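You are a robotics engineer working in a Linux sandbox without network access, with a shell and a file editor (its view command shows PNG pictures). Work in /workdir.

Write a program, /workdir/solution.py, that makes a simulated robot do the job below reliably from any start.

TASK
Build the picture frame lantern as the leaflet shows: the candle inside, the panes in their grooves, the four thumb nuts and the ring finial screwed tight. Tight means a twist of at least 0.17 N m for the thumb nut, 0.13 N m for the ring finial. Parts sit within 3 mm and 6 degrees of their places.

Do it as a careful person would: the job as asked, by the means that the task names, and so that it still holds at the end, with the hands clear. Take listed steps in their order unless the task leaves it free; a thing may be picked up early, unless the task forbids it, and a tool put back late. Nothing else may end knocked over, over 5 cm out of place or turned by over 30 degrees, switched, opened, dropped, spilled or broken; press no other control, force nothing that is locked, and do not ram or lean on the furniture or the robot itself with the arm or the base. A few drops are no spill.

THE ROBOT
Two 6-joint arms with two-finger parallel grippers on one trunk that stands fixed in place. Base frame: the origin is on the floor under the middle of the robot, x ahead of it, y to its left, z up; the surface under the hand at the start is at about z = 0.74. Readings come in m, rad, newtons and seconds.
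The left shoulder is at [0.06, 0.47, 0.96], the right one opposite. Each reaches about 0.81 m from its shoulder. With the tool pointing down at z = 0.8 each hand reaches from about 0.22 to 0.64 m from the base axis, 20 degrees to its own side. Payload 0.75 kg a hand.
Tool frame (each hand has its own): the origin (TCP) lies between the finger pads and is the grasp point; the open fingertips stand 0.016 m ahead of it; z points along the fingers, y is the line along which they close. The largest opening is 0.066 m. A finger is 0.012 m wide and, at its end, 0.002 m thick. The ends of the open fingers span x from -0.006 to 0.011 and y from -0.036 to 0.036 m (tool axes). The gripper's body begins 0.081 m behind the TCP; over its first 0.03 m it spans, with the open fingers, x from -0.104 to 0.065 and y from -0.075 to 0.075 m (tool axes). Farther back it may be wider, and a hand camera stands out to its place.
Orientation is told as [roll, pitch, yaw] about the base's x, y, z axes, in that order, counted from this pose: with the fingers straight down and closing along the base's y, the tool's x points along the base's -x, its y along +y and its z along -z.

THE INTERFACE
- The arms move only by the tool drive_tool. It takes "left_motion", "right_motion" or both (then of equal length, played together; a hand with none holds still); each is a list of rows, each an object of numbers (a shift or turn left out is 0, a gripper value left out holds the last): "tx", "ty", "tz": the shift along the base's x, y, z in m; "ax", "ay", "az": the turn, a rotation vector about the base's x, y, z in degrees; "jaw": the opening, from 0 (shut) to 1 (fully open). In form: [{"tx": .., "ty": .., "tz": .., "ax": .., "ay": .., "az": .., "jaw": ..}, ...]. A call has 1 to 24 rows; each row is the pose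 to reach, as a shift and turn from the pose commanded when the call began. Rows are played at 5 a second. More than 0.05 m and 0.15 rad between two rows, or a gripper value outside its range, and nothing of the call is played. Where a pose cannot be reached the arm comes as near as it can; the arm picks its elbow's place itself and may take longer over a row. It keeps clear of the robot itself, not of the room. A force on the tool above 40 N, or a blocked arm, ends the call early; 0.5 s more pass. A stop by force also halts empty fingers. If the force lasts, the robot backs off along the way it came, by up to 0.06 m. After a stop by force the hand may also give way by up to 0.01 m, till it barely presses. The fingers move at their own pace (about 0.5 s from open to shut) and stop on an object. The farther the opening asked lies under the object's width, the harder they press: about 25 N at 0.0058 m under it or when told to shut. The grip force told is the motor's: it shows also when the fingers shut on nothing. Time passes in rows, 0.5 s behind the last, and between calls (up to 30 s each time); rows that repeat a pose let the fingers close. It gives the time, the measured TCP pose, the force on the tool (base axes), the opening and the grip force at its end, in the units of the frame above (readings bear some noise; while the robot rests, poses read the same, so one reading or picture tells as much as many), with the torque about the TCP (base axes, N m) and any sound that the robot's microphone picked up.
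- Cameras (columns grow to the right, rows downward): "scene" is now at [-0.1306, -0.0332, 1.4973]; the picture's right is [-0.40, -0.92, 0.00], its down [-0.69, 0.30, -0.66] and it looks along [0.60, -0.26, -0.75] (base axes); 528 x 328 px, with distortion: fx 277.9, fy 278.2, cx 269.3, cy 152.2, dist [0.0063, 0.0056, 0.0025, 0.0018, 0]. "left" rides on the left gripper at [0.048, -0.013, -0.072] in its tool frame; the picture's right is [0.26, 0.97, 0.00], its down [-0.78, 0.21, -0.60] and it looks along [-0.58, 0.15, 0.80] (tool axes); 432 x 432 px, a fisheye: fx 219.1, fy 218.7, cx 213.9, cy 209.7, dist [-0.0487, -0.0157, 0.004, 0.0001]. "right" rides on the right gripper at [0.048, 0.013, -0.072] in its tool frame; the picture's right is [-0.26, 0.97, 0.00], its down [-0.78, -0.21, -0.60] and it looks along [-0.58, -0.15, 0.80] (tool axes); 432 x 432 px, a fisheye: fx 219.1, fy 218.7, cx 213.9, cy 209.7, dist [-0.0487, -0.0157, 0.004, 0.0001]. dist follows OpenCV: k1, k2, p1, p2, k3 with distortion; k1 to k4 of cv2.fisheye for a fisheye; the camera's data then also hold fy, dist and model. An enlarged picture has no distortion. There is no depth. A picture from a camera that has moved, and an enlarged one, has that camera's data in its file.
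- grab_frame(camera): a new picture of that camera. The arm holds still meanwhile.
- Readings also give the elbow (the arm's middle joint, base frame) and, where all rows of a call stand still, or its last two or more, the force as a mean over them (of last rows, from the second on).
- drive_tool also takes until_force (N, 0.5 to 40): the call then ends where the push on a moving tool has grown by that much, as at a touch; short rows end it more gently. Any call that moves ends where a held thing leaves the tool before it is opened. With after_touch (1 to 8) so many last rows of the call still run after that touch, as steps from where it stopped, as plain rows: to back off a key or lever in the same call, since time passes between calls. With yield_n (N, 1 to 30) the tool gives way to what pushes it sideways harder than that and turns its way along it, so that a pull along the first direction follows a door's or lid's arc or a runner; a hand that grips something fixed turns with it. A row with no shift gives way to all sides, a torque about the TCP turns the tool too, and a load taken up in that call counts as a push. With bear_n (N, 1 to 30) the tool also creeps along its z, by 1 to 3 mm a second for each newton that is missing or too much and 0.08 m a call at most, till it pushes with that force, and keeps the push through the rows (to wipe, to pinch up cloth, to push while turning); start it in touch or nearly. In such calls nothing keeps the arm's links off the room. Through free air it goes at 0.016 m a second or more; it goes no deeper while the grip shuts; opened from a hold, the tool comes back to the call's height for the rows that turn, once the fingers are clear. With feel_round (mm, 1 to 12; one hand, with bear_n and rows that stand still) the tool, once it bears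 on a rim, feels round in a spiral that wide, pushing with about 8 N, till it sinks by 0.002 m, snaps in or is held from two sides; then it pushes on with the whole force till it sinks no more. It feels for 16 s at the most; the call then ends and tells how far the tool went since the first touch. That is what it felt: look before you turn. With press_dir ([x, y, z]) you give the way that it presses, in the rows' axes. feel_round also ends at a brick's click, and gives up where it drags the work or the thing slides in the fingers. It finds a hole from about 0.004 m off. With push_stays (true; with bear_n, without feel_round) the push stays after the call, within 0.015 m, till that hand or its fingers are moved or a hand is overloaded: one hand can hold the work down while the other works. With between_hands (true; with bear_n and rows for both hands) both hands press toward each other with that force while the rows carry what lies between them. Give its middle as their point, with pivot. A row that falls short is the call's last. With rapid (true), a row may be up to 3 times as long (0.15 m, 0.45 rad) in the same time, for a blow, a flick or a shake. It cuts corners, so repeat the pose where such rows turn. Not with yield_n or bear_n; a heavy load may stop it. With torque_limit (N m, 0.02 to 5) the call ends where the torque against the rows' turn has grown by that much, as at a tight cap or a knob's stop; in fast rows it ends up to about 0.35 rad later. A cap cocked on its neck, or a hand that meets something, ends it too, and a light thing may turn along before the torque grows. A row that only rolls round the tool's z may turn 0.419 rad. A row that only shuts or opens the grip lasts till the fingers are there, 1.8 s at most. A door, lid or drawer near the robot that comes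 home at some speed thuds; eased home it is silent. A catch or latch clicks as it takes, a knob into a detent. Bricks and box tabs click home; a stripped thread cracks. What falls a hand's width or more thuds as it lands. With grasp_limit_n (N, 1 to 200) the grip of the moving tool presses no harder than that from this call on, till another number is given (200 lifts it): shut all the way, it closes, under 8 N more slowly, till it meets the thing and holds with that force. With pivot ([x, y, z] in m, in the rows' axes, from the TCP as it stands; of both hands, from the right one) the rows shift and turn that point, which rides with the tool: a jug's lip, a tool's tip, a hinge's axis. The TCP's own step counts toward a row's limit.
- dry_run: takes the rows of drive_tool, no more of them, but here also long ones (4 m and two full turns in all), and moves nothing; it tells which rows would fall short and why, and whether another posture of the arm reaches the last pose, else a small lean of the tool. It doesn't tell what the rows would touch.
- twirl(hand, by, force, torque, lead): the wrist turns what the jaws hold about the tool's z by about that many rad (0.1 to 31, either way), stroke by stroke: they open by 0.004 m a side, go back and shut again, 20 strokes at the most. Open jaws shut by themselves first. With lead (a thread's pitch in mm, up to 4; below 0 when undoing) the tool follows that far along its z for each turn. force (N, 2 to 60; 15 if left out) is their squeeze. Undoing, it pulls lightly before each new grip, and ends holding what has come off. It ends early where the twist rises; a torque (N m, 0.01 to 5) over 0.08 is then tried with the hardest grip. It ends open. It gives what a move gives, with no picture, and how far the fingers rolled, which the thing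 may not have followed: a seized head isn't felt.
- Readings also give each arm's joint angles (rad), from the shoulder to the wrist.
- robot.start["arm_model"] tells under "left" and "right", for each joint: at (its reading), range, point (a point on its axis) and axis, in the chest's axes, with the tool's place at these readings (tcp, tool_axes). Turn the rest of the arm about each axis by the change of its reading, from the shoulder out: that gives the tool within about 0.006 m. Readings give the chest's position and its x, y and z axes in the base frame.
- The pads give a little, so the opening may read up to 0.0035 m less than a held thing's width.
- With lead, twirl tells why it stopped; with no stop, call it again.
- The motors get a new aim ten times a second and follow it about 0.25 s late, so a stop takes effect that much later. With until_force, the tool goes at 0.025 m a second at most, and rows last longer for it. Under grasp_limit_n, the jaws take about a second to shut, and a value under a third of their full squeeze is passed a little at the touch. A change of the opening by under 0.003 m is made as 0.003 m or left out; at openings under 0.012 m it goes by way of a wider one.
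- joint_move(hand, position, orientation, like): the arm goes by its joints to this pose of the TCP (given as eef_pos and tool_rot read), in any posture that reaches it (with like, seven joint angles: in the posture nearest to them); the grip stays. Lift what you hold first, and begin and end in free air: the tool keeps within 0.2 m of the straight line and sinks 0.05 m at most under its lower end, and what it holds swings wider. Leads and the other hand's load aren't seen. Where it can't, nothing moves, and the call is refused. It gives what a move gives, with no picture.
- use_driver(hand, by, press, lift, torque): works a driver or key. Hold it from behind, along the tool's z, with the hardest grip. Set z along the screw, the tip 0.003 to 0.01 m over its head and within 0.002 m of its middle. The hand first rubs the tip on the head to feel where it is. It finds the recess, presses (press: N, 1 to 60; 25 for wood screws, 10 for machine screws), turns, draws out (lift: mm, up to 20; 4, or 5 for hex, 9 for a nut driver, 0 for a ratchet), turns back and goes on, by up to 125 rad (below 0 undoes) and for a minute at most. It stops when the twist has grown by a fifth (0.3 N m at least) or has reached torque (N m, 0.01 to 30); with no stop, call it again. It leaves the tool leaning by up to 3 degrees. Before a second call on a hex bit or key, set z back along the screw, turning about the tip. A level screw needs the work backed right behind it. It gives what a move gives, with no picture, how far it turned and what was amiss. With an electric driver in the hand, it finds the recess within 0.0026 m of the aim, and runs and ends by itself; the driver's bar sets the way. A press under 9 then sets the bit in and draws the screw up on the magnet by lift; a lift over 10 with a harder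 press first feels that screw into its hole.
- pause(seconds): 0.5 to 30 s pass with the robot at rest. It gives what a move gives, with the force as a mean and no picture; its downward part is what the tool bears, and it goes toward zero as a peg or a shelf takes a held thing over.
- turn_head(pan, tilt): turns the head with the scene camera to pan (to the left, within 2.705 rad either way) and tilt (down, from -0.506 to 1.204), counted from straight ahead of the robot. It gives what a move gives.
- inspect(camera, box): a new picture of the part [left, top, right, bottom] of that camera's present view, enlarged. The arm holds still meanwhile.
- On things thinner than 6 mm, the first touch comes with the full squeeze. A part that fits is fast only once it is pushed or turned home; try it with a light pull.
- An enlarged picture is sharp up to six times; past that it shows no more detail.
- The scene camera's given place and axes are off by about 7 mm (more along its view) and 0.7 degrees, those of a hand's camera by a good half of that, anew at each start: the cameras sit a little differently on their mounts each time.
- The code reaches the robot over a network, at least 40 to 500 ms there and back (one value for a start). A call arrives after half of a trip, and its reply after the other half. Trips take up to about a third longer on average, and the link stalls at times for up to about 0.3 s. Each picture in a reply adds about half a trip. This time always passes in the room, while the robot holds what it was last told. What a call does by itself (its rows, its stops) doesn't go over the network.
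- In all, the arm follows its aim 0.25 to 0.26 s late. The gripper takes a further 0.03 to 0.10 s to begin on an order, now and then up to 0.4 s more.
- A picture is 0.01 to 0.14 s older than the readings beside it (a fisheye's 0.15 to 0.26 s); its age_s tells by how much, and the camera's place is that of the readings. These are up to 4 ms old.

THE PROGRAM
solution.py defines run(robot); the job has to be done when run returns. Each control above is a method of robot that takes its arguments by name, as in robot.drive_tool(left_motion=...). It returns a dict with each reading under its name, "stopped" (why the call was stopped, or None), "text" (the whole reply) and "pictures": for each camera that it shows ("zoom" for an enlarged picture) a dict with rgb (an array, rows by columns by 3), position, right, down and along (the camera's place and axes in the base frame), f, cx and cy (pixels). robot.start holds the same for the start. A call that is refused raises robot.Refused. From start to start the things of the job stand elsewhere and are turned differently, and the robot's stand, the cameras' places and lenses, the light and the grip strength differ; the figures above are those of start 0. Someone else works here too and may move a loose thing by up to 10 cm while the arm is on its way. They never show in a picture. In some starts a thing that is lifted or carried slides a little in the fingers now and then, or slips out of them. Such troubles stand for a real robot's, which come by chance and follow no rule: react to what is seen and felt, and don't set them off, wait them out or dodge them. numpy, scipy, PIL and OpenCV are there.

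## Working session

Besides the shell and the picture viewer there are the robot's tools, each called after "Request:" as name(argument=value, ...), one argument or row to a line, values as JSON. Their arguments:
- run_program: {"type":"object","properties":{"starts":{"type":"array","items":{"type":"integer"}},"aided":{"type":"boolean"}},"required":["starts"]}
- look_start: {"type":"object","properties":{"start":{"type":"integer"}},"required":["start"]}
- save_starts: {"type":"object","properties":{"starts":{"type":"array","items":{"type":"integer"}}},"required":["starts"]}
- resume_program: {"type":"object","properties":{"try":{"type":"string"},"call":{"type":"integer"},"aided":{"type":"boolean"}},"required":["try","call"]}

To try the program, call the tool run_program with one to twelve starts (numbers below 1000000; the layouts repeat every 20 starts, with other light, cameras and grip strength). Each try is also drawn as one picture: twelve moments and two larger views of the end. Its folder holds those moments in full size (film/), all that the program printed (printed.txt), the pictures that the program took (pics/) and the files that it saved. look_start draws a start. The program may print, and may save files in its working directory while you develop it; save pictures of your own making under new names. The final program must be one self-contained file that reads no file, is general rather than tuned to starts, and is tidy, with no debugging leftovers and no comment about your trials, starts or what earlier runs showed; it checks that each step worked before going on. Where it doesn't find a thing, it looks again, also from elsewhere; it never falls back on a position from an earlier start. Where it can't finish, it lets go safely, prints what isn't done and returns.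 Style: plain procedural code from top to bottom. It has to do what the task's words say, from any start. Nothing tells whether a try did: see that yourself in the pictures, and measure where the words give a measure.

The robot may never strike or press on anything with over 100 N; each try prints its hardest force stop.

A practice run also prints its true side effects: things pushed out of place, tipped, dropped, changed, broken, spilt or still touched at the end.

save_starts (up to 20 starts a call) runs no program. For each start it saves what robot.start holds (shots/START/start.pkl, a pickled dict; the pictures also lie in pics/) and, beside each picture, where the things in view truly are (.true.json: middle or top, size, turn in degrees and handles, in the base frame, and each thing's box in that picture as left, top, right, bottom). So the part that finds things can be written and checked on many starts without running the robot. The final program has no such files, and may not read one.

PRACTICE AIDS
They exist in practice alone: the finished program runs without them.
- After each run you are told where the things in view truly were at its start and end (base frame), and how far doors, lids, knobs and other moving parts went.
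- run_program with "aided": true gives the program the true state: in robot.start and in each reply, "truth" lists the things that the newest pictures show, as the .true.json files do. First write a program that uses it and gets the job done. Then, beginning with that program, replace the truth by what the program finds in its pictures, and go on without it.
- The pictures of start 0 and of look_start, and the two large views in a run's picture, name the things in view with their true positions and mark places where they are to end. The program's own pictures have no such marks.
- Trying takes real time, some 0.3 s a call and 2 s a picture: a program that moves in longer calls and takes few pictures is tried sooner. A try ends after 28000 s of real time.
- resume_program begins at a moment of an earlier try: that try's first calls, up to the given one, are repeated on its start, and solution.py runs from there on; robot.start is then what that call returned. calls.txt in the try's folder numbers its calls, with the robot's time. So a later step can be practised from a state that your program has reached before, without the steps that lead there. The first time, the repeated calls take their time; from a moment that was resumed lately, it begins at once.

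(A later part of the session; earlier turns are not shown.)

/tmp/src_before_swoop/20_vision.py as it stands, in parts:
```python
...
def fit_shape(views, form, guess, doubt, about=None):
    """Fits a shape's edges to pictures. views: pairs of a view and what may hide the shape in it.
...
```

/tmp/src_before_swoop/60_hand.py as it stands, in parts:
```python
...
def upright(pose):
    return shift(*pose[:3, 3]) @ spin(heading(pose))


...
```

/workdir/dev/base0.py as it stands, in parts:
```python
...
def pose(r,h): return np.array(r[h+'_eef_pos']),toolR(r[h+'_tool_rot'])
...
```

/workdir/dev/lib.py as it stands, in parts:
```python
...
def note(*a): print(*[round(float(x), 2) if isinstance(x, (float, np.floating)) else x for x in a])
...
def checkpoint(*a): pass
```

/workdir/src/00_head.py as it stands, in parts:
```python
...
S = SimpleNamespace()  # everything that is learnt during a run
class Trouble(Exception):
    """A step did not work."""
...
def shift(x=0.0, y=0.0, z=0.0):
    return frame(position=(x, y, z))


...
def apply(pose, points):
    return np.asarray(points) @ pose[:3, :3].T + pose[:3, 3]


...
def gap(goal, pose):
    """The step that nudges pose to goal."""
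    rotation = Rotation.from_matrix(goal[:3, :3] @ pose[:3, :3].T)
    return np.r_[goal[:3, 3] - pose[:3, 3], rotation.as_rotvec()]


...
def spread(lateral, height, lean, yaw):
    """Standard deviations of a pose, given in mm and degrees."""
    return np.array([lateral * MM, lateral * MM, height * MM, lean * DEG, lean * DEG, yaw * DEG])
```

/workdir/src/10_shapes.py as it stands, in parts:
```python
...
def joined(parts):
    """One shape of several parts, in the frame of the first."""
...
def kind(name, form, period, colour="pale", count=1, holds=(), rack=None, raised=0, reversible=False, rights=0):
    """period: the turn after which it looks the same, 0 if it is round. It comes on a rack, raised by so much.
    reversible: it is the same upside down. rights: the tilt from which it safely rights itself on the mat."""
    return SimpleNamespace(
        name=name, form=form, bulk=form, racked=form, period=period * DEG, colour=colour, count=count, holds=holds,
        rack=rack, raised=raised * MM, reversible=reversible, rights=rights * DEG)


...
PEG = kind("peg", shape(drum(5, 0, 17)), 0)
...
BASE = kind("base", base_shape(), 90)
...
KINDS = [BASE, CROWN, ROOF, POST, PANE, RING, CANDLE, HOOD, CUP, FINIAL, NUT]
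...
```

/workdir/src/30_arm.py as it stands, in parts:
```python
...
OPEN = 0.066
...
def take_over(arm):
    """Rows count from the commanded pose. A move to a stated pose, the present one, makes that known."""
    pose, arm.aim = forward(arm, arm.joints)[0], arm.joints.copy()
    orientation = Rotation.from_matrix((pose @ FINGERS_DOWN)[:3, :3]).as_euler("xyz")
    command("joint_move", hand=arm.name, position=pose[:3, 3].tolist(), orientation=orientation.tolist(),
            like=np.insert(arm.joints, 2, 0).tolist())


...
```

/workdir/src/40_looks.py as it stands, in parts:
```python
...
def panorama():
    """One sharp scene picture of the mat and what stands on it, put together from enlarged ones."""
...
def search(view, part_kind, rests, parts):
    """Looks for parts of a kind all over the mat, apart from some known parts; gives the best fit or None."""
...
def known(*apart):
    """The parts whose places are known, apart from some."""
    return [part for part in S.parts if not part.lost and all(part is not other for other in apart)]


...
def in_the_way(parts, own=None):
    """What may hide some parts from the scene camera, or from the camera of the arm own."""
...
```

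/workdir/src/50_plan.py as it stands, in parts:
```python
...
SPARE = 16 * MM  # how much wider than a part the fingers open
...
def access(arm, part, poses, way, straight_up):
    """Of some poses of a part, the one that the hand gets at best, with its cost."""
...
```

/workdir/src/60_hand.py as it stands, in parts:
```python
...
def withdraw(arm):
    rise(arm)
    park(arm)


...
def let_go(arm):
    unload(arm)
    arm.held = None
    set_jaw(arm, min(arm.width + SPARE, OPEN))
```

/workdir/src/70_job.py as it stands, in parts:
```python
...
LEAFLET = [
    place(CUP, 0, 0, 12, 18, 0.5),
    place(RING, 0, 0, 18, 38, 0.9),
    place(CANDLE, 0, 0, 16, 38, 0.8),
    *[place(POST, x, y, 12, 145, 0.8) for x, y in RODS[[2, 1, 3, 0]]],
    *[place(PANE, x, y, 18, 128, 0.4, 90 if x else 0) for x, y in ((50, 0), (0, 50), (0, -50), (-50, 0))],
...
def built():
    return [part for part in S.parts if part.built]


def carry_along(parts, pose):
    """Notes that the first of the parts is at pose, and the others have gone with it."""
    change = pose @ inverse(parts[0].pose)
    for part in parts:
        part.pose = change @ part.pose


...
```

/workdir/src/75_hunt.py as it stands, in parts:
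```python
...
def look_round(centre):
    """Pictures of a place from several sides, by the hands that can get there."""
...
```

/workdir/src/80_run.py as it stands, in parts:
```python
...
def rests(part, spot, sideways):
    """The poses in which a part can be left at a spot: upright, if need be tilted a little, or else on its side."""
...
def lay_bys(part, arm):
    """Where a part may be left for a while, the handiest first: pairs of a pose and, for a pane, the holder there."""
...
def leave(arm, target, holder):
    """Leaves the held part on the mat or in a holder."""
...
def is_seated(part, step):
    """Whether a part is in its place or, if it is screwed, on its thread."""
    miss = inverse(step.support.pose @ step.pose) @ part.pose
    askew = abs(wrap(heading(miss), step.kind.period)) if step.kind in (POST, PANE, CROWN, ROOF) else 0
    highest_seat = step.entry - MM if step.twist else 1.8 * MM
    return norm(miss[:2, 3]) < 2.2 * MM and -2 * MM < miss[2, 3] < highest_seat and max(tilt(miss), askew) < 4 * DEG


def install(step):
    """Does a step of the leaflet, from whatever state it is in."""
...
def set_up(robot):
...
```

```bash
cd /workdir && cat src/70_job.py src/75_hunt.py src/80_run.py
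```

```text
# ---------------------------------------------------------------- the lantern

def place(part_kind, x, y, z, entry, within, yaw=0, on=BASE, twist=0):
    """A part's place on the base or the roof. It starts to enter at the height entry, and has to be lined up within."""
    return SimpleNamespace(kind=part_kind, on=on, pose=shift(x * MM, y * MM, z * MM) @ spin(yaw * DEG), part=None,
                           support=None, entry=(entry - z) * MM, within=within * MM, twist=twist)


LEAFLET = [
    place(CUP, 0, 0, 12, 18, 0.5),
    place(RING, 0, 0, 18, 38, 0.9),
    place(CANDLE, 0, 0, 16, 38, 0.8),
    *[place(POST, x, y, 12, 145, 0.8) for x, y in RODS[[2, 1, 3, 0]]],
    *[place(PANE, x, y, 18, 128, 0.4, 90 if x else 0) for x, y in ((50, 0), (0, 50), (0, -50), (-50, 0))],
    place(CROWN, 0, 0, 128, 145, 0.6),
    *[place(NUT, x, y, 136, 145, 0.5, twist=0.17) for x, y in RODS[[2, 1, 3, 0]]],
    place(ROOF, 0, 0, 129, 136, 0.5),
    place(HOOD, 0, 0, 49, 70, 0.7, on=ROOF),
    place(FINIAL, 0, 0, 61, 70, 0.5, on=ROOF, twist=0.13),
]


def the(part_kind):
    return next(part for part in S.parts if part.kind is part_kind)


def built():
    return [part for part in S.parts if part.built]


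def carry_along(parts, pose):
    """Notes that the first of the parts is at pose, and the others have gone with it."""
    change = pose @ inverse(parts[0].pose)
    for part in parts:
        part.pose = change @ part.pose


def measure_seat(arm, support):
    """Measures anew where the lantern stands, or the roof on it, or a holder."""
    moved = built() if support.kind is BASE else [support] + [part for part in built() if part.kind is HOOD]
    parts = [part for part in moved if part.kind in (support.kind, POST, CROWN)]
    views, form, before = sights(arm, parts), joined(parts), support.pose
    doubt = spread(1.5, 0.5, 0.3, 1.5) if support.kind is ROOF else spread(1.5, 0.05, 0.02, 1.5)
    fit = fit_shape(views, form, before, doubt)
    if fit.share < 0.5:
        fit = max(fit, fit_shape(views, form, before, doubt * [4, 4, 1, 1, 1, 3]), key=lambda fit: fit.share)
    note("seat", fit.shares, gap(fit.pose, before) * 1000)
    shot("seat", views, form, fit.pose)
    if fit.share < 0.35:
        raise Trouble(f"the {support.kind.name} is not where it was")
    carry_along(moved, fit.pose)


def shortfall(arm):
    """The shift of the lantern that brings its farthest rod into easy reach."""
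    wrists = apply(the(BASE).pose, np.insert(RODS * MM, 2, 0.375, 1)) - apply(stand(arm), arm.pivots[1])
    wrist = wrists[norm(wrists).argmax()]
    return -unit(wrist * [1, 1, 0]) * max(norm(wrist[:2]) - np.sqrt(0.581 ** 2 - wrist[2] ** 2), 0)


def rod_hold(goal):
    """The arm and the grip on a leading rod's top with which the lantern can be drawn to goal."""
    base, ways = the(BASE), []
    for arm, at, yaw, lean in product(S.arms, RODS * MM, np.arange(0, 360, 45) * DEG, np.array([0, 20, 35]) * DEG):
        grip = shift(*at, 143 * MM) @ spin(yaw) @ spin(lean, Y) @ shift(z=BITE) @ FINGERS_DOWN
        leading = unit(base.pose[:3, :2] @ at) @ unit(goal[:3, 3] - base.pose[:3, 3])
        ways.append((max(strain(arm, pose @ grip, 0.02) for pose in (base.pose, goal)) - 15 * leading, arm, grip))
    cost, arm, grip = min(ways, key=lambda way: way[0])
    if cost == np.inf:
        raise Trouble("the base is out of reach")
    return arm, grip


def draw_lantern_near():
    """Draws the lantern over the mat, if the building arm could not reach all its nuts."""
    base, needed = the(BASE), shortfall(S.builder)
    goals = [shift(*turn(angle * Z) @ needed / np.cos(angle)) @ base.pose for angle in np.array([0, 25, -25, 45, -45]) * DEG]
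    others = [part for part in known() if not part.built]
    goals = [goal for goal in goals if not collides([(BASE.form, shift(z=6 * MM) @ goal, 5 * MM)], others)]
    if norm(needed) < 8 * MM or not goals or the(CROWN).built:
        return
    goal = goals[0]
    arm, grip = rod_hold(goal)
    travel(arm, shift(z=0.02) @ base.pose @ grip, 0.03)
    look(arm)
    measure_seat(arm, base)
    settle(arm, base.pose @ grip, BITE * Z, 1.2 * MM, 1.2 * MM, 0.02)
    set_jaw(arm, 0, grasp_limit_n=HARDEST_GRIP)
    grip = inverse(base.pose) @ tool_pose(arm)
    note("slide", arm.name, needed * 1000, grip[:3, 3] * 1000, arm.opening * 1000)
    follow(arm, straight(arm, shift(z=7 * MM) @ base.pose @ grip), pace=0.3)
    follow(arm, straight(arm, shift(z=7 * MM) @ goal @ grip), pace=0.25)
    note("slid", gap(tool_pose(arm), goal @ grip) * 1000, arm.force, arm.opening * 1000)
    follow(arm, straight(arm, shift(z=(goal @ grip)[2, 3] - tool_pose(arm)[2, 3]) @ tool_pose(arm)), pace=0.3)
    unload(arm)
    arrived = upright(tool_pose(arm) @ inverse(grip))
    carry_along(built(), shift(z=base.pose[2, 3] - arrived[2, 3]) @ arrived)
    set_jaw(arm, 0.03)
    rise(arm)
    measure_seat(arm, base)
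    if arm is not S.builder:
        park(arm)


# ---------------------------------------------------------------- putting a part in

def enter(arm, step, target, rehearse):
    """Lines the held part up and dips it into the mouth of its place; tells whether it went in."""
    if rehearse:
        foot = inverse(arm.grip) @ inverse(target) @ shift(*apply(target, arm.held.kind.form.middle)[:2], lowest(arm.held.kind.form, target))
        settle(arm, shift(z=step.entry + HOVER) @ target @ arm.grip, foot[:3, 3], 2 * step.within, 2 * MM)
    goal = step.entry - 4.5 * MM if step.twist else step.entry - 6 * MM if step.entry > 0.01 else -2 * MM
    swoop(arm, shift(z=goal) @ target @ arm.grip, step.entry + HOVER + DROP - goal)
    note("dip", gap(tool_pose(arm) @ inverse(arm.grip), shift(z=step.entry) @ target) * 1000, arm.force)
    return height_over(arm, target) < step.entry - (1.5 * MM if step.twist else 3 * MM)


def insert(arm, step, target):
    """Brings the held part into its place, or onto the start of its thread; gives that place as last measured."""
    part, chance, offset = arm.held, np.random.default_rng(0), inverse(step.support.pose) @ target
    travel(arm, column(arm, target @ arm.grip, step.entry + 0.008)[-1])
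    for attempt in range(6):
        measure_grip(arm)
        measure_seat(arm, step.support)
        target = step.support.pose @ offset
        aside = shift(*chance.normal(size=2) * min(attempt, 2) * 0.35 * MM)
        if enter(arm, step, aside @ target, True) or enter(arm, step, inverse(aside) @ target, False):
            if step.twist:
                return target
            if lower(arm, target):
                measure_grip(arm)
                note("PLACED", part.kind.name, gap(part.pose, target) * 1000)
                if height_over(arm, target) < 1.5 * MM:
                    return target
        clear = column(arm, tool_pose(arm), step.entry + 8 * MM - height_over(arm, target))
        move(arm, joint_path(arm, clear[1:], arm.joints), pace=0.6)
    raise Trouble(f"the {part.kind.name} does not go in")


# ---------------------------------------------------------------- screwing

ROLL = np.eye(6)[5]
WOUND, UNWOUND = 2.9, -2.6  # how far the wrist is rolled either way


def roll(arm, angle, rate=0.4, **options):
    """Rolls the wrist by angle, at rate a row; tells whether it got all the way."""
    count = int(np.ceil(abs(angle) / rate))
    done = drive(arm, [arm.aim + ROLL * angle * (number + 1) / count for number in range(count)], **options)
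    note("roll", round(angle, 2), done, arm.joints[5], arm.torque, arm.force, arm.opening * 1000, arm.squeeze)
    return done


def loosen_hand(arm, target):
    """Opens the hand round the screwed part, rolls the wrist back and measures the part; gives its height."""
    part, period, arm.held = arm.held, arm.held.kind.period, None
    drive(arm, [np.r_[arm.anchor[:5], arm.joints[5]]] * 3, 2 * part.kind.form.half[0] + 0.014)
    back = (arm.joints[5] - UNWOUND) // period * period if period else arm.joints[5] - UNWOUND
    if back > 0.1:
        roll(arm, -back)
        arm.drags.append(-arm.torque[2])
    part.pose = upright(part.pose)
    views = sights(arm, [part], False)
    fit = refit(part, views, spread(1.5, 1.5, 0.3, 12))
    fit = fit if fit.share > 0.45 else refit(part, views, spread(4, 2, 0.3, 25))
    if fit.share < 0.3:
        raise Trouble(f"the {part.kind.name} is off its thread")
    part.pose = upright(fit.pose)
    note("HEIGHT", gap(part.pose, target) * 1000)
    return part.pose[2, 3] - target[2, 3]


def take_anew(arm, part, target, squeeze, press=0.0):
    """Grips the screwed part again. The hand leans toward its place, so that the lantern does not wander."""
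    yaw = heading(tool_pose(arm) @ FINGERS_DOWN)
    yaw += wrap(heading(part.pose) - yaw, part.kind.period) if part.kind.period else 0
    goal = shift(*apply(part.pose, part.kind.holds[0].pose[:3, 3])) @ spin(yaw) @ shift(z=BITE + MM) @ FINGERS_DOWN
    miss = gap(goal, tool_pose(arm))
    if norm(miss[:2]) > 1.2 * MM or abs(miss[2]) > 2 * MM or norm(miss[3:5]) > 0.1:
        settle(arm, goal, BITE * Z, 1.0 * MM, 2 * MM)
    homeward = np.clip(gap(target, part.pose)[:2] / 2, -MM, MM)
    arm.anchor = aim_for(arm, joint_path(arm, [shift(*homeward, -MM - press) @ goal], arm.joints)[0])
    drive(arm, [arm.anchor] * 3, 0, grasp_limit_n=squeeze)
    arm.held, arm.grip, arm.width = part, inverse(part.pose) @ tool_pose(arm), part.kind.holds[0].width


def tighten(arm, wanted):
    """Turns on in small steps until the twist is well over wanted or the fingers slip; gives the twist reached."""
    twists, drag, slipped = [0, 0], np.median(arm.drags), 0
    while arm.joints[5] < WOUND - 0.2 and twists[-2] < 1.4 * wanted and slipped < (0.45 if arm.held.kind.period else 1):
        angle = 0.08 if twists[-1] > 0.08 else 0.25
        slipped += angle if twists[-1] > 0.08 else 0
        roll(arm, angle, 0.06)
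        twists = sorted(twists + [arm.torque[2] - drag])
    note("TWIST", drag, np.array(twists[-6:]), slipped)
    return twists[-2]


def screw(arm, step, target):
    """Runs the held part down its thread with a grip that slips at the seat, then tightens it."""
    part, heights, twist = arm.held, [step.entry] * 3, 0
    arm.anchor = aim_for(arm, joint_path(arm, [shift(z=-3 * MM) @ tool_pose(arm)], arm.joints)[0])
    drive(arm, [arm.anchor] * 3, 0, grasp_limit_n=LIGHT_GRIP)
    roll(arm, WOUND - arm.joints[5], torque_limit=0.2)
    for _ in range(30):
        heights.append(loosen_hand(arm, target))
        if twist > 1.1 * step.twist:
            return
        stalled = heights[-1] > heights[-3] - 0.3 * MM
        if heights[-1] > 2.5 * MM and heights[-1] > heights[-4] - 0.4 * MM:
            raise Trouble(f"the {part.kind.name} does not run down its thread")
        if heights[-1] < (0.8 * MM if part.kind.period else 0.4 * MM) or twist > 0.08 or stalled and heights[-1] < 2.5 * MM:
            take_anew(arm, part, target, HARDEST_GRIP)
            twist = tighten(arm, step.twist)
        else:
            take_anew(arm, part, target, LIGHT_GRIP, 2 * MM * stalled)
            roll(arm, WOUND - arm.joints[5], torque_limit=0.2)
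    raise Trouble(f"the {part.kind.name} does not get tight")


# ---------------------------------------------------------------- finding a part that has fallen or was moved

def look_round(centre):
    """Pictures of a place from several sides, by the hands that can get there."""
    views = []
    for arm in sorted(S.arms, key=lambda arm: norm(arm.pivots[1] - centre)):
        mount = camera_mount(arm)
        ray = FINGERS_DOWN[:3, :3] @ mount[:3, :3] @ rays(arm.lens, np.reshape(GRID_BOX, (2, 2)).mean(0))
        bearing = np.arctan2(*(arm.pivots[1] - centre)[1::-1])
        for side, slope in ((0, 30), (75, 30), (-75, 30), (150, 18), (-150, 18), (0, 0)):
            sight = -apply(spin(bearing + side * DEG) @ spin(slope * DEG, Y), Z)
            rotation = frame(turn(unit(np.cross(ray, sight)) * np.arccos(ray @ sight))) @ FINGERS_DOWN
            tool = shift(*centre - 0.33 * sight - apply(rotation, mount[:3, 3])) @ rotation
            tool = shift(z=max(clear_height(None) + 0.03 - tool[2, 3], 0)) @ tool
            if len(views) < 4 and strain(arm, tool, 0) < np.inf:
                move(arm, [reach(arm, tool)], OPEN)
                view = look(arm)
                views.append((view, hand_shapes(tool_pose(arm), arm.opening, 2 * MM)[:2]))
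        park(arm)
        if len(views) > 2:
            break
    return views


# ---------------------------------------------------------------- fetching a part

UPSIDE_DOWN = spin(np.pi, Y)


def flipped(part):
    middle = shift(*part.kind.form.middle)
    return part.pose @ middle @ UPSIDE_DOWN @ inverse(middle)


def resting(form, spot, rotation):
    """The pose of a turned shape whose middle is over a spot and whose lowest point is at its height."""
    middle = apply(rotation, form.middle)
    return shift(*spot - [*middle[:2], lowest(form, rotation)]) @ rotation


def rests(part, spot, sideways):
    """The poses in which a part can be left at a spot: upright, if need be tilted a little, or else on its side."""
    form, rights = part.kind.form, part.kind.rights * (tilt(part.pose) > 45 * DEG)
    tilts = [spin(np.pi / 2, Y), spin(-np.pi / 2, Y)] if sideways else [spin(0)]
    tilts += [spin(side * rights, axis) for side in (1, -1) for axis in (X, Y)] if rights and not sideways else []
    yaws = np.arange(0, 360, 180 if part.kind is PANE else 90 if form.half[0] > 0.035 else 30) * DEG
    return [resting(form, spot[:3, 3], frame(spot[:3, :3]) @ spin(yaw) @ lean) for yaw in yaws for lean in tilts]


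def lay_bys(part, arm):
    """Where a part may be left for a while, the handiest first: pairs of a pose and, for a pane, the holder there."""
    if part.kind is PANE:
        holders = [other for other in known() if other.kind is HOLDER]
        taken = [collides([(PANE.bulk, holder.pose @ shift(z=0.025), 4 * MM)], known(part)) for holder in holders]
        return sorted([(holder.pose, holder) for holder, used in zip(holders, taken) if not used],
                      key=lambda pair: norm(pair[0][:3, 3] - part.pose[:3, 3]))
    spots, chosen = free_spots(S.overview, part), []
    cost = norm(spots - part.pose[:3, 3]) + norm(spots - the(BASE).pose[:3, 3])
    for one in (arm, S.builder):
        cost += 6 * (abs(norm(spots[:, :2] - one.pivots[1][:2]) - 0.43) - 0.09).clip(0)
    for spot in spots[np.argsort(cost)]:
        if len(chosen) < 14 and spot[0] > S.mat[:, 0].min() + 0.035 and all(norm(spot - other) > 0.025 for other in chosen):
            chosen.append(spot)
    return [(shift(*spot) @ spin(heading(S.grid)), None) for spot in chosen]


def leave(arm, target, holder):
    """Leaves the held part on the mat or in a holder."""
    part = arm.held
    if holder is None:
        travel(arm, shift(z=0.015) @ target @ arm.grip)
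        measure_grip(arm)
        swoop(arm, shift(z=-2 * MM) @ target @ arm.grip, 0.017)
        lower(arm, target)
        target = shift(z=target[2, 3] - part.pose[2, 3]) @ part.pose
    else:
        step = place(PANE, 0, 0, 0, 20, 0.4)
        step.support = holder
        target = insert(arm, step, target)
    let_go(arm)
    form = part.kind.form
    part.pose = target
    if tilt(target) < 45 * DEG:
        part.pose = resting(form, np.r_[apply(target, form.middle)[:2], S.grid[2, 3]], spin(heading(target)))
    part.heights = [part.pose[2, 3]]
    withdraw(arm)


def way_in(part, source, step):
    """How the building arm can take a part from source straight into its place, or None."""
    target = step.support.pose @ step.pose
    exit = step.entry + 0.012 if norm(gap(source, target)[:2]) < 0.01 else 0.03
    return plan(S.builder, part, source, [target @ twist for twist in turns(part.kind)], step.entry,
                0 if step.twist else 30 * DEG, exit, part.kind.holds[0] if step.twist else None)


def relay(part, source, step, sideways, ready):
    """Puts a part down elsewhere, if ready only where it can be taken into its place; tells whether it could."""
    for arm in sorted(S.arms, key=lambda arm: norm(arm.pivots[1] - source[:3, 3])):
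        if not can_take(arm, part, source):
            continue
        for spot, holder in lay_bys(part, arm):
            way = plan(arm, part, source, rests(part, spot, sideways), 0.02 if holder else 0.01)
            if way is not None and (not ready or way_in(part, spot, step) is not None):
                note("RELAY", part.kind.name, arm.name, spot[:3, 3], way.cost, sideways, ready, way.scoop, leaning(way.source @ way.tool) / DEG, leaning(way.target @ way.grip) / DEG)
                pick(arm, part, way)
                leave(arm, way.target, holder)
                return True
    return False


def fetch(part, step):
    """Gets a part into the building hand, by way of other places if need be; gives the pose that it is to have."""
    for _ in range(5):
        sources = [part.pose, flipped(part)] if part.kind.reversible and not is_level(part) else [part.pose]
        way = way_in(part, part.pose, step)
        if way is not None:
            note("PLAN", part.kind.name, way.cost, heading(way.source @ way.grip @ FINGERS_DOWN) / DEG, heading(way.target @ way.grip @ FINGERS_DOWN) / DEG, tilt(way.grip @ FINGERS_DOWN) / DEG)
            pick(S.builder, part, way)
            return way.target
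        for arm in S.arms:
            withdraw(arm)
        S.overview = panorama()
        if not any(relay(part, source, step, sideways, ready) for source in sources
                   for sideways, ready in ((False, True), (False, False), (True, False))
                   if ready or tilt(source) > (45 * DEG if sideways else 2.5 * DEG)):
            break
    raise Trouble(f"the {part.kind.name} cannot be reached")


# ---------------------------------------------------------------- the job

def is_seated(part, step):
    """Whether a part is in its place or, if it is screwed, on its thread."""
    miss = inverse(step.support.pose @ step.pose) @ part.pose
    askew = abs(wrap(heading(miss), step.kind.period)) if step.kind in (POST, PANE, CROWN, ROOF) else 0
    highest_seat = step.entry - MM if step.twist else 1.8 * MM
    return norm(miss[:2, 3]) < 2.2 * MM and -2 * MM < miss[2, 3] < highest_seat and max(tilt(miss), askew) < 4 * DEG


def install(step):
    """Does a step of the leaflet, from whatever state it is in."""
    arm, step.support = S.builder, the(step.on)
    draw_lantern_near()
    if step.part is None:
        step.part = min((part for part in S.parts if part.kind is step.kind and not part.built),
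                        key=lambda part: norm(part.pose[:3, 3] - the(BASE).pose[:3, 3]) + part.lost)
    part, target = step.part, step.support.pose @ step.pose
    if part.lost:
        raise Trouble(f"the {part.kind.name} is not in sight")
    if not is_seated(part, step):
        target = fetch(part, step)
        if step.twist:
            target = target @ spin(reach(arm, target @ arm.grip)[5] - UNWOUND)
        checkpoint("fetched")
        target = insert(arm, step, target)
        if not step.twist:
            let_go(arm)
            part.pose = target
    elif step.twist:
        travel(arm, part.pose @ shift(z=0.06) @ spin(-heading(part.pose)) @ FINGERS_DOWN, 2 * part.kind.form.half[0] + 0.014)
        look(arm)
        take_anew(arm, part, target, LIGHT_GRIP)
    if step.twist:
        checkpoint("screw")
        screw(arm, step, target)
        rise(arm)
        measure_seat(arm, step.support)
        part.pose = step.support.pose @ step.pose @ spin(heading(inverse(step.pose) @ inverse(step.support.pose) @ part.pose))
        take_over(arm)
    part.built = True
    rise(arm)


def set_up(robot):
    S.robot, S.misprint, S.parts = robot, np.zeros((2, 200)), []
    S.arms = [make_arm(name, robot.start) for name in ("left", "right")]
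    for arm in S.arms:
        take_over(arm)
        park(arm)
    survey(find_mat())
    for arm in S.arms:
        calibrate_arm(arm)
        park(arm)
    S.builder = min(S.arms, key=lambda arm: norm(arm.pivots[1] - the(BASE).pose[:3, 3]))
```

```bash
cd /workdir && cat dev/build.sh dev/devtools.py dev/lib.py dev/replay.py dev/t1.py dev/t6.py dev/lg.sh dev/mont.py dev/p1.py dev/p2.py dev/mock.py; ls runs runs/033* | head -80; nproc; free -g
```

```text
#!/bin/bash
# usage: build.sh [experiment file]
cd /workdir
cat src/*.py > solution.py
if [ -n "$1" ]; then cat dev/devtools.py "$1" >> solution.py; fi
python3 -c "import ast;ast.parse(open('/workdir/solution.py').read())"
python3 dev/undefined.py


import pickle, time, os, re
np.set_printoptions(precision=2, suppress=True, linewidth=250)
_T0 = time.time(); _N = [0, 0.0, 0]
def note(*a):
    with open('log.txt', 'a') as f:
        print(f'[{_N[0]} {_N[1]:.0f}s]', *[round(float(x), 2) if isinstance(x, (float, np.floating)) else x for x in a], file=f)
_command = command
def command(name, **k):
    r = _command(name, **k); _N[0] += 1; _keep(name, k, r); _N[1] = r.get('time_s', _N[1])
    if name == 'twirl' or r.get('stopped') or 'sound' in r.get('text', '').lower() or 'out of reach' in r.get('text', ''): note('REPLY', name, [l for l in r['text'].split('\n') if not re.match('(left_|right_|chest|head|time_s)', l)])
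    return r
def shot(tag, views, form, pose, size=400):
    ims = []
    for view, others in views:
        _, p, _ = visible_edges(view, form, pose, others)
        allp = project(view, apply(pose, form.corners)); lo = np.maximum(allp.min(0) - 12, 0); hi = np.minimum(allp.max(0) + 12, view.rgb.shape[1::-1])
        if (hi - lo).min() < 10: lo, hi = np.zeros(2), np.array(view.rgb.shape[1::-1])
        k = size / (hi - lo).max(); M = np.c_[np.eye(2) * k, size / 2 - k * (lo + hi) / 2]
        im = cv2.warpAffine(view.rgb.clip(0, 255).astype(np.uint8), M, (size, size), flags=cv2.INTER_CUBIC)
        for u in project(view, p) * k + M[:, 2] if len(p) else []: cv2.circle(im, (int(u[0] * 16), int(u[1] * 16)), 16, (255, 0, 0), -1, cv2.LINE_AA, 4)
        ims.append(im)
    os.makedirs('shots', exist_ok=True); _N[2] += 1
    cv2.imwrite(f'shots/{_N[0]:04d}_{tag}.jpg'.replace(' ', '_'), np.concatenate(ims, 1)[..., ::-1])
class _P(pickle.Pickler):
    def persistent_id(self, o):
        for k in KINDS+[HOLDER,CROSS,BARS,PEG]:
            if o is k: return k.name
class _U(pickle.Unpickler):
    def persistent_load(self, n): return [k for k in KINDS+[HOLDER,CROSS,BARS,PEG] if k.name == n][0]
def checkpoint(tag):
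    _P(open(f'cp_{_N[0]:04d}_{tag}.pkl'.replace(' ', '_'), 'wb')).dump(({**{k: v for k, v in vars(S).items() if k not in ('robot','overview')}, '_steps':[st.part for st in LEAFLET]}, _N[0]))
def restore(path):
    d, n = _U(open(path, 'rb')).load(); vars(S).update(d); _N[0] = n
    for st,p in zip(LEAFLET,d['_steps']): st.part=p
def _keep(name, k, r):
    d = {a: b for a, b in r.items() if a not in ('pictures', 'truth', 'arm_model')}
    d['pictures'] = {c: {**p, 'rgb': cv2.imencode('.png', np.asarray(p['rgb'], np.uint8), [cv2.IMWRITE_PNG_COMPRESSION, 1])[1]} for c, p in (r.get('pictures') or {}).items()}
    if not os.environ.get('REPLAY'): pickle.dump((name, k, d), open('replies.pkl', 'ab'))
def _sag(arm, ways): pickle.dump((arm.name, _N[0], ways, arm.aim - arm.joints, arm.joints.copy(), arm.held and arm.held.kind.name), open('sag.pkl', 'ab'))
import sys,glob,json,pickle,time,re
from PIL import Image
import os
for f in sorted(glob.glob('/workdir/src/*.py')):
    exec(compile(open(f).read(),f,'exec'))
from plot import panel,sheet
np.set_printoptions(precision=2,suppress=True,linewidth=170)
S.grid=shift(0.003,-0.007,0.746); S.misprint=np.zeros((2,200))
def load(path):
    c=json.load(open(path+'.json')); c={k:(np.array(v) if isinstance(v,list) else v) for k,v in c.items()}
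    c['rgb']=np.array(Image.open(path+'.png').convert('RGB')); return make_view(c)
def overlay(view,items,scale=2,crop=None):
    im=cv2.resize(np.asarray(view.rgb).clip(0,255).astype(np.uint8),None,fx=scale,fy=scale,interpolation=cv2.INTER_CUBIC); allp=[]
    for it in items:
        form,pose,others=it[:3]; col=it[3] if len(it)>3 else (255,0,0)
        _,p,a=visible_edges(view,form,pose,others)
        if not len(p): continue
        uv=(project(view,p)+0.5)*scale-0.5; allp.append(uv)
        for u in uv: cv2.circle(im,(int(u[0]*16),int(u[1]*16)),14,col,-1,cv2.LINE_AA,4)
    if crop and allp:
        a=np.concatenate(allp); c=(a.min(0)+a.max(0))/2; r=(a.max(0)-a.min(0)).max()/2+15
        M=np.array([[crop/2/r,0,crop/2-c[0]*crop/2/r],[0,crop/2/r,crop/2-c[1]*crop/2/r]])
        im=cv2.warpAffine(np.asarray(view.rgb).clip(0,255).astype(np.uint8),M@np.array([[scale,0,(scale-1)/2],[0,scale,(scale-1)/2],[0,0,1]]),(crop,crop),flags=cv2.INTER_CUBIC)
        for it,uv in zip([i for i in items],allp):
            for u in uv@M[:,:2].T+M[:,2]: cv2.circle(im,(int(u[0]*16),int(u[1]*16)),14,it[3] if len(it)>3 else (255,0,0),-1,cv2.LINE_AA,4)
    return im

def note(*a): print(*[round(float(x), 2) if isinstance(x, (float, np.floating)) else x for x in a])
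def replies(run):
    f=open(f'/workdir/runs/{run}/replies.pkl','rb'); out=[]
    while True:
        try: out.append(pickle.load(f))
        except EOFError: return out
def picture(r):
    p=dict(list(r[2]['pictures'].values())[0]); p['rgb']=cv2.imdecode(p['rgb'],1); return p
class _U(pickle.Unpickler):
    def persistent_load(self, n): return [k for k in KINDS+[HOLDER,CROSS,BARS,PEG] if k.name == n][0]
def restore(path):
    d, n = _U(open(path, 'rb')).load(); vars(S).update(d); return n

def shot(*a,**k): pass
def _sag(*a): pass
def checkpoint(*a): pass
"""replays the recorded replies of a run to the present code (only valid while the calls are the same)"""
from lib import *
import lib
def shot(*a,**k): pass
def _sag(*a): pass
def checkpoint(*a): pass
def panorama_of(run):
    R=replies(run); heads=[i for i,r in enumerate(R) if r[0]=='turn_head']
    it=iter(R[heads[0]:])
    def command(name,**k):
        r=next(it); assert r[0]==name,(r[0],name); d=dict(r[2]); d['pictures']={c:{**p,'rgb':cv2.imdecode(p['rgb'],1)} for c,p in d['pictures'].items()}; return d
    lib.command=command; S.misprint=np.zeros((2,200))
    return find_mat()
from replay import *
for run in sys.argv[1:]:
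    v=panorama_of(run); t=time.time()
    out=[]; lib.note=lambda *a: out.append(a)
    survey(v)
    print(run,round(time.time()-t),' '.join(f"{a[1][-4:]}:{a[2]:.2f}" for a in out if a[0]=='found'))
    for a in out:
        if a[0]=='rack': print('  ',*a[1:])
    Image.fromarray(overlay(v,[(p.kind.form,p.pose,[(o.kind.form,o.pose,0) for o in known(p)]) for p in known()],1.4)).save('/tmp/m.png')
from replay import *
v=panorama_of('025_start5'); lib.note=lambda *a:0
survey(v); parts=S.parts
restore('/workdir/runs/025_start5/cp_0449_step11.pkl'); S.parts=parts; S.overview=v
for a in S.arms: a.width=0; a.held=None
pickle.dump(0,open('/tmp/x','wb'))
lib.note=note
lib.withdraw=lambda a:0; lib.panorama=lambda: v
class Stop(Exception): pass
def fpick(arm,part,way): arm.held=part; arm.grip=way.grip
def fleave(arm,target,holder): arm.held.pose=target; arm.held=None
lib.pick=fpick; lib.leave=fleave
print('shortfall',shortfall(S.builder)*1000); carry_along(built(),shift(*shortfall(S.builder))@the(BASE).pose)
g=rod_hold(shift(-0.018,-0.015)@the(BASE).pose); print(g[0].name,g[1][:3,3],leaning(g[1])/DEG)
for step in LEAFLET:
    t=time.time(); step.support=the(step.on)
    part=min((p for p in S.parts if p.kind is step.kind and not p.built),key=lambda p:norm(p.pose[:3,3]-the(BASE).pose[:3,3]))
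    part.pose=upright(part.pose)
    try: target=fetch(part,step)
    except Trouble as e: print(e); target=step.support.pose@step.pose
    part.pose=target; part.built=True; S.builder.held=None; print('   ',round(time.time()-t,1),'s')
#!/bin/bash
# short view of a run's log
grep -v "\] look\|\] inch\|\] cal\|\] cell\|\] found" /workdir/runs/$1*/log.txt | sed 's/  */ /g' | cut -c1-${2:-150}
import sys
from PIL import Image
def mont(files,out,cols=2,scale=1.0):
    ims=[Image.open(f).convert('RGB') for f in files]
    ims=[i.resize((int(i.width*scale),int(i.height*scale)),Image.LANCZOS) for i in ims]
    w=max(i.width for i in ims);h=max(i.height for i in ims)
    rows=(len(ims)+cols-1)//cols
    W=Image.new('RGB',(w*cols,h*rows))
    for k,i in enumerate(ims): W.paste(i,((k%cols)*w,(k//cols)*h))
    W.save(out)
if __name__=='__main__':
    mont(sys.argv[4:],sys.argv[1],int(sys.argv[2]),float(sys.argv[3]))
def tip_height(arm):
    look(arm); t=tool_pose(arm)
    return [round((apply(t,[0,s*arm.opening/2,0.016])[2]-S.grid[2,3])*1000,2) for s in(1,-1)]
def snap(arm,tag,pts):
    v=close_up(arm,pts); cv2.imwrite(f'{_N[0]:04d}_{tag}.jpg',v.rgb.clip(0,255).astype(np.uint8)[...,::-1])
def run(robot):
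    S.robot=robot; S.misprint=np.zeros((2,200))
    S.arms=[make_arm(n,robot.start) for n in('left','right')]
    for arm in S.arms: take_over(arm); park(arm)
    whole=PANE.form; PANE.form=pane_shape(False); survey(find_mat()); arm=S.builder=S.arms[1]; calibrate_arm(arm)
    part=max((p for p in S.parts if p.kind is PANE),key=lambda p:p.pose[1,3])
    z0=S.grid[2,3]; target=shift(0.30,-0.125,z0)
    way=plan(arm,part,part.pose,target,0.01,(0,)); pick(arm,part,way)
    lean=shift(0.30,-0.125,z0)@spin(12*DEG,X)@inverse(target)@way.target
    travel(arm,shift(z=0.012)@lean@arm.grip); measure_grip(arm)
    follow(arm,straight(arm,shift(z=0.001)@lean@arm.grip)); arm.held=None; set_jaw(arm,0.06); withdraw(arm)
    PANE.form=whole; v=panorama(); cv2.imwrite('flat.jpg',v.rgb.clip(0,255).astype(np.uint8)[...,::-1])
    fit=search(v,PANE,[shift(z=1.4*MM)@spin(np.pi/2,X)],[p for p in S.parts if p is not part]); part.pose=fit.pose
    note('flat',fit.share,fit.pose[:3,3]*1000,fit.pose[:3,2]); checkpoint('flat')
    def measure():
        look(arm); part.pose=refit(part,sights(arm,[part]),spread(5,0.2,0.3,4)).pose; note('pane',apply(part.pose,PANE.form.middle)*1000,part.pose[:3,2])
    def at(x,z,yaw,h):
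        p=apply(part.pose,[x*MM,0,z*MM]); return shift(p[0],p[1],z0+h*MM+0.016)@spin(yaw)@FINGERS_DOWN
    sx=-np.sign(part.pose[0,0]); yaw=np.arctan2(part.pose[1,2],part.pose[0,2]); yaw=wrap(yaw,np.pi)
    others=[p for p in S.parts if p is not part]
    yaw=min((yaw,wrap(yaw+np.pi,2*np.pi)),key=lambda y:collides([(PALM,at(sx*25,54,y,0),0.005)],others)); note('yaw',yaw,collides([(PALM,at(sx*25,54,yaw,0),0.005)],others))
    travel(arm,at(sx*39,54,yaw,25),0.002); measure()
    for tag,x in(('mat',54),('bar',39.1),('glass',25)):
        settle(arm,at(sx*x,54,yaw,10),0.016*Z,0.8*MM,2*MM)
        swoop(arm,at(sx*x,54,yaw,-4),0.014); note('TOUCH',tag,tip_height(arm),arm.force); snap(arm,tag,apply(tool_pose(arm),CUBE*0.015+[0,0,0.016]))
        follow(arm,straight(arm,at(sx*x,54,yaw,15)))
    measure(); set_jaw(arm,0.02)
    settle(arm,at(sx*39.1,54,yaw,10),0.016*Z,0.8*MM,2*MM)
    swoop(arm,at(sx*39.1,54,yaw,-2),0.014); note('DOWN',tip_height(arm),arm.force)
    set_jaw(arm,0,grasp_limit_n=8); note('PINCH',arm.opening*1000,arm.squeeze,tip_height(arm)); snap(arm,'pinch',apply(tool_pose(arm),CUBE*0.015+[0,0,0.016]))
    follow(arm,straight(arm,at(sx*39.1,54,yaw,25)),pace=0.4); note('LIFT',arm.opening*1000,arm.squeeze); snap(arm,'lift',apply(part.pose,PANE.form.corners))
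    set_jaw(arm,0.05,grasp_limit_n=200); measure()
    settle(arm,at(0,54,yaw,10),0.016*Z,1*MM,2*MM); swoop(arm,at(0,54,yaw,-2),0.014); note('PRESS',tip_height(arm),arm.force)
    goal=shift(-0.035,0,0)@at(0,54,yaw,-2); follow(arm,straight(arm,goal),pace=0.3); note('DRAG',gap(tool_pose(arm),goal)*1000,arm.force)
    follow(arm,straight(arm,shift(z=0.03)@tool_pose(arm))); snap(arm,'drag',apply(part.pose,PANE.form.corners)); withdraw(arm)
    v=panorama(); cv2.imwrite('dragged.jpg',v.rgb.clip(0,255).astype(np.uint8)[...,::-1])
    fit=search(v,PANE,[shift(z=1.4*MM)@spin(np.pi/2,X)],others); note('after',fit.share,apply(fit.pose,PANE.form.middle)*1000,fit.pose[:3,2]); part.pose=fit.pose; checkpoint('dragged')
def tip_height(arm):
    look(arm); t=tool_pose(arm)
    return [round((apply(t,[0,s*arm.opening/2,0.016])[2]-S.grid[2,3])*1000,2) for s in(1,-1)]
def snap(arm,tag,pts):
    v=close_up(arm,pts); cv2.imwrite(f'{_N[0]:04d}_{tag}.jpg',v.rgb.clip(0,255).astype(np.uint8)[...,::-1])
def run(robot):
    S.robot=robot; restore('/workdir/runs/032_start4/cp_0066_flat.pkl'); arm=S.builder; z0=S.grid[2,3]
    part=max((p for p in S.parts if p.kind is PANE),key=lambda p:p.pose[1,3])
    def measure():
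        look(arm); part.pose=refit(part,sights(arm,[part]),spread(5,0.2,0.3,4)).pose; note('pane',apply(part.pose,PANE.form.middle)*1000,part.pose[:3,2])
    def at(x,z,yaw,h):
        p=apply(part.pose,[x*MM,0,z*MM]); return shift(p[0],p[1],z0+h*MM+0.016)@spin(yaw)@FINGERS_DOWN
    sx=np.sign(part.pose[0,0]); yaw=np.arctan2(part.pose[1,2],part.pose[0,2]); yaw=wrap(yaw,np.pi)
    others=[p for p in S.parts if p is not part]
    yaw=min((yaw,wrap(yaw+np.pi,2*np.pi)),key=lambda y:collides([(PALM,at(sx*25,91,y,0),0.005)],others)); note('yaw',yaw,collides([(PALM,at(sx*25,91,yaw,0),0.005)],others))
    travel(arm,at(sx*39,91,yaw,25),0.002); measure()
    for tag,x in(('mat',54),('bar',39.1),('glass',25)):
        settle(arm,at(sx*x,91,yaw,10),0.016*Z,0.8*MM,2*MM)
        swoop(arm,at(sx*x,91,yaw,-4),0.014); note('TOUCH',tag,tip_height(arm),arm.force); snap(arm,tag,apply(tool_pose(arm),CUBE*0.015+[0,0,0.016]))
        follow(arm,straight(arm,at(sx*x,91,yaw,15)))
    measure(); set_jaw(arm,0.02)
    settle(arm,at(sx*39.1,91,yaw,10),0.016*Z,0.8*MM,2*MM)
    swoop(arm,at(sx*39.1,91,yaw,-2),0.014); note('DOWN',tip_height(arm),arm.force)
    set_jaw(arm,0,grasp_limit_n=8); note('PINCH',arm.opening*1000,arm.squeeze,tip_height(arm)); snap(arm,'pinch',apply(tool_pose(arm),CUBE*0.015+[0,0,0.016]))
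    follow(arm,straight(arm,at(sx*39.1,91,yaw,25)),pace=0.4); note('LIFT',arm.opening*1000,arm.squeeze); snap(arm,'lift',apply(part.pose,PANE.form.corners))
    set_jaw(arm,0.05,grasp_limit_n=200); measure()
    settle(arm,at(0,54,yaw,10),0.016*Z,1*MM,2*MM); swoop(arm,at(0,54,yaw,-2),0.014); note('PRESS',tip_height(arm),arm.force)
    goal=shift(-0.02,0.02,0)@at(0,54,yaw,-2); follow(arm,straight(arm,goal),pace=0.3); note('DRAG',gap(tool_pose(arm),goal)*1000,arm.force)
    follow(arm,straight(arm,shift(z=0.03)@tool_pose(arm))); snap(arm,'drag',apply(part.pose,PANE.form.corners)); withdraw(arm)
    v=panorama(); cv2.imwrite('dragged.jpg',v.rgb.clip(0,255).astype(np.uint8)[...,::-1])
    fit=search(v,PANE,[shift(z=1.4*MM)@spin(np.pi/2,X)],others); note('after',fit.share,apply(fit.pose,PANE.form.middle)*1000,fit.pose[:3,2]); part.pose=fit.pose; checkpoint('dragged')
"""kinematic mock: catches python errors in motion code; pictures come from the saved start"""
import sys,pickle,numpy as np
G={}; exec(compile(open('/workdir/solution.py').read(),'solution.py','exec'),G)
class Mock:
    class Refused(Exception): pass
    def __init__(s,k=0):
        s.start=pickle.load(open(f'/workdir/shots/{k}/start.pkl','rb')); s.state={a:b for a,b in s.start.items() if a!='pictures'}; s.state.update(stopped=None,text='')
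        s.arms={n:G['make_arm'](n,s.start) for n in('left','right')}; s.n=0
    def drive_tool(s,**k):
        for n,a in s.arms.items():
            rows=k.get(n+'_motion')
            if not rows: continue
            assert len(rows)<=24; p0=last=G['tool_pose'](a)
            for r in rows:
                p=G['nudge'](p0,np.array([r[x] for x in('tx','ty','tz','ax','ay','az')])*[1,1,1,*[np.pi/180]*3]); d=G['gap'](p,last); last=p
                assert np.linalg.norm(d[:3])<=0.05 and np.linalg.norm(d[3:])<=0.15,d
                a.joints=G['solve_joints'](a,p,a.joints); s.n+=1
            q=np.zeros(7); q[G['JOINTS']]=a.joints
            s.state.update({n+'_joint angles':q,n+'_eef_pos':p[:3,3],n+'_tool_rot':G['Rotation'].from_matrix((p@G['FINGERS_DOWN'])[:3,:3]).as_euler('xyz')})
            print(n,len(rows),p[:3,3].round(3))
        return dict(s.state)
    def turn_head(s,**k): return dict(s.state)
    def grab_frame(s,camera): return dict(s.state,pictures={camera:s.start['pictures'][camera]})
    def inspect(s,camera,box):
        import cv2
        p=dict(s.start['pictures'][camera]); h,w=p['rgb'].shape[:2]; assert box[0]>=0 and box[1]>=0 and box[2]<=w and box[3]<=h,box
        z=w/(box[2]-box[0]); p['rgb']=cv2.resize(p['rgb'][box[1]:box[3],box[0]:box[2]],None,fx=z,fy=z); p.update(f=p['f']*z,fy=p['f']*z,cx=(p['cx']-box[0])*z,cy=(p['cy']-box[1])*z,model=None); print(box)
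        return dict(s.state,pictures={'zoom':p})
if __name__=='__main__': G['run'](Mock())
runs:
002_start1
003_start0
004_start0
005_start0
005_start1
006_start2
007_start2
008_start2
008_start3
009_start2
009_start4
010_start0
010_start1
010_start2
010_start3
010_start4
010_start5
010_start6
010_start7
011_start3
012_start1
012_start17
012_start8
013_start1
014_start1
015_start1
016_start1
017_start1
018_start1
019_start1
020_start1
021_start2
021_start3
022_start2
023_start2
024_start2
024_start3
025_start1
025_start2
025_start4
025_start5
026_start4
027_start4
028_start4
029_start4
030_start4
031_start2
031_start4
032_start2
032_start4
033_start4

runs/033_start4:
0077_mat.jpg
0083_bar.jpg
0088_glass.jpg
0099_pinch.jpg
0101_lift.jpg
0113_drag.jpg
calls.txt
dragged.jpg
film
film.png
log.txt
pics
printed.txt
replies.pkl
sag.pkl
shots
solution.py
2
               total        used        free      shared  buff/cache   available
Mem:               3           0           3           0           0           3
Swap:              0           0           0
```

View /workdir/start0/pics/000_scene.png

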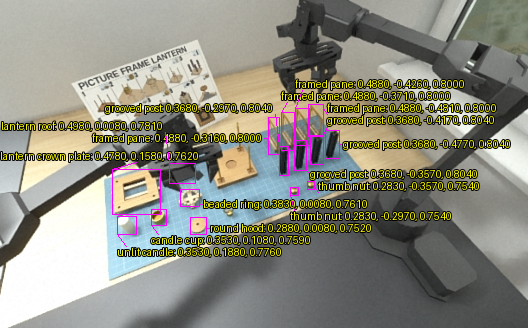

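```bash
cd /workdir && cat >> src/80_run.py <<'EOF'


def free_hand(arm, step):
    """Empties a hand and takes it out of the way."""
    take_over(arm)
    if arm.held is None or is_seated(arm.held, step):
        let_go(arm)
    withdraw(arm)
    if arm.held is None:
        return
    part, S.overview = arm.held, panorama()
    holding = SimpleNamespace(tool=arm.grip, opening=min(arm.width + SPARE, OPEN))
    for sideways, (spot, holder) in product((False, True), lay_bys(part, arm)):
        target = access(arm, part, rests(part, spot, sideways), holding, 0.03)[1]
        if target is not None:
            return leave(arm, target, holder)
    raise Trouble(f"there is no room for the {part.kind.name}")


def recover(step):
    """Frees the hands and finds out where everything is."""
    for arm in S.arms:
        free_hand(arm, step)
    if step.part is not None:
        step.part.lost = True
    S.overview = panorama()
    check_places(S.overview)
    for part in [part for part in S.parts if part.lost]:
        hunt(part)


def run(robot):
    done = 0
    try:
        set_up(robot)
        for step in LEAFLET:
            for attempt in range(7):
                try:
                    if attempt:
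                        recover(step)
                    install(step)
                    break
                except (Trouble, robot.Refused) as trouble:
                    print("Trying again:", trouble)
                    note("TROUBLE", trouble)
            else:
                raise Trouble(f"the {step.kind.name} could not be put in its place")
            done += 1
            checkpoint(f"step{done}")
        print("The lantern is built.")
    except (Trouble, robot.Refused) as trouble:
        print(f"Stopped, as {trouble}. Not done:", ", ".join(step.kind.name for step in LEAFLET[done:]))
    for arm in S.arms:
        try:
            free_hand(arm, LEAFLET[min(done, len(LEAFLET) - 1)])
        except (Trouble, robot.Refused) as trouble:
            print(f"The {arm.name} hand is not clear:", trouble)
EOF
cat >> src/75_hunt.py <<'EOF'


def check_places(view):
    """Measures the lantern and the racks anew. A loose part that is no longer in its place counts as lost."""
    for parts in [built()] + [[part] for part in known() if not part.built and part.kind is not PEG]:
        form, others = joined(parts) if parts[0].built else parts[0].kind.racked, in_the_way(parts)
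        fit = fit_shape([(view, others)], form, parts[0].pose, spread(3, 0.3, 0.3, 3))
        note("check", parts[0].kind.name, fit.share, gap(fit.pose, parts[0].pose) * 1000)
        if parts[0].built and fit.share < 0.3:
            fit = search(view, BASE, [np.eye(4)], known(*parts)) or fit
        if fit.share > 0.3 and (parts[0].built or parts[0].kind not in KINDS):
            carry_along(parts, upright(fit.pose))
        elif 0 < fit.share < 0.25 and parts[0].kind in KINDS[1:]:
            parts[0].lost = True


def hunt(part):
    raise NotImplementedError
EOF
cat > dev/h0.py <<'EOF'
class Done(BaseException): pass
def hunt(part):
    view = S.overview
    fit = search(view, part.kind, [shift(z=h) for h in np.unique([0, part.kind.raised])], known())
    note('search', part.kind.name, fit and fit.share, fit and fit.pose[:3, 3] * 1000)
    centre = apply(part.pose, part.kind.form.middle); centre[2] = S.grid[2, 3] + 0.03
    views = [(view, [])] + look_round(centre)
    keep = [({k: (v.astype(np.uint8) if k == 'rgb' else v) for k, v in {**vars(one), 'rgb': one.rgb.clip(0, 255)}.items() if k in ('rgb', 'pose', 'told', 'focal', 'centre', 'fisheye')}, [(pose, margin) for _, pose, margin in others]) for one, others in views]
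    pickle.dump((keep, [i for i, p in enumerate(S.parts) if p is part][0]), open(f'hunt_{_N[0]:04d}.pkl', 'wb')); checkpoint('hunt')
    if fit is None or fit.share < 0.5: raise Done()
    part.pose, part.lost, part.heights = upright(fit.pose), False, [fit.pose[2, 3]]
_run = run
def run(robot):
    try: _run(robot)
    except Done: pass
EOF
dev/build.sh dev/h0.py; grep -n "def let_go" -A5 src/60_hand.py
```

```text
225:def let_go(arm):
226-    unload(arm)
227-    arm.held = None
228-    set_jaw(arm, min(arm.width + SPARE, OPEN))
```

```bash
cd /workdir && sed -i 's/    set_jaw(arm, min(arm.width + SPARE, OPEN))$/    set_jaw(arm, np.clip(arm.width + SPARE, min(arm.opening, OPEN), OPEN))/' src/60_hand.py && tail -4 src/60_hand.py && dev/build.sh dev/h0.py
```

```text
def let_go(arm):
    unload(arm)
    arm.held = None
    set_jaw(arm, np.clip(arm.width + SPARE, min(arm.opening, OPEN), OPEN))
```

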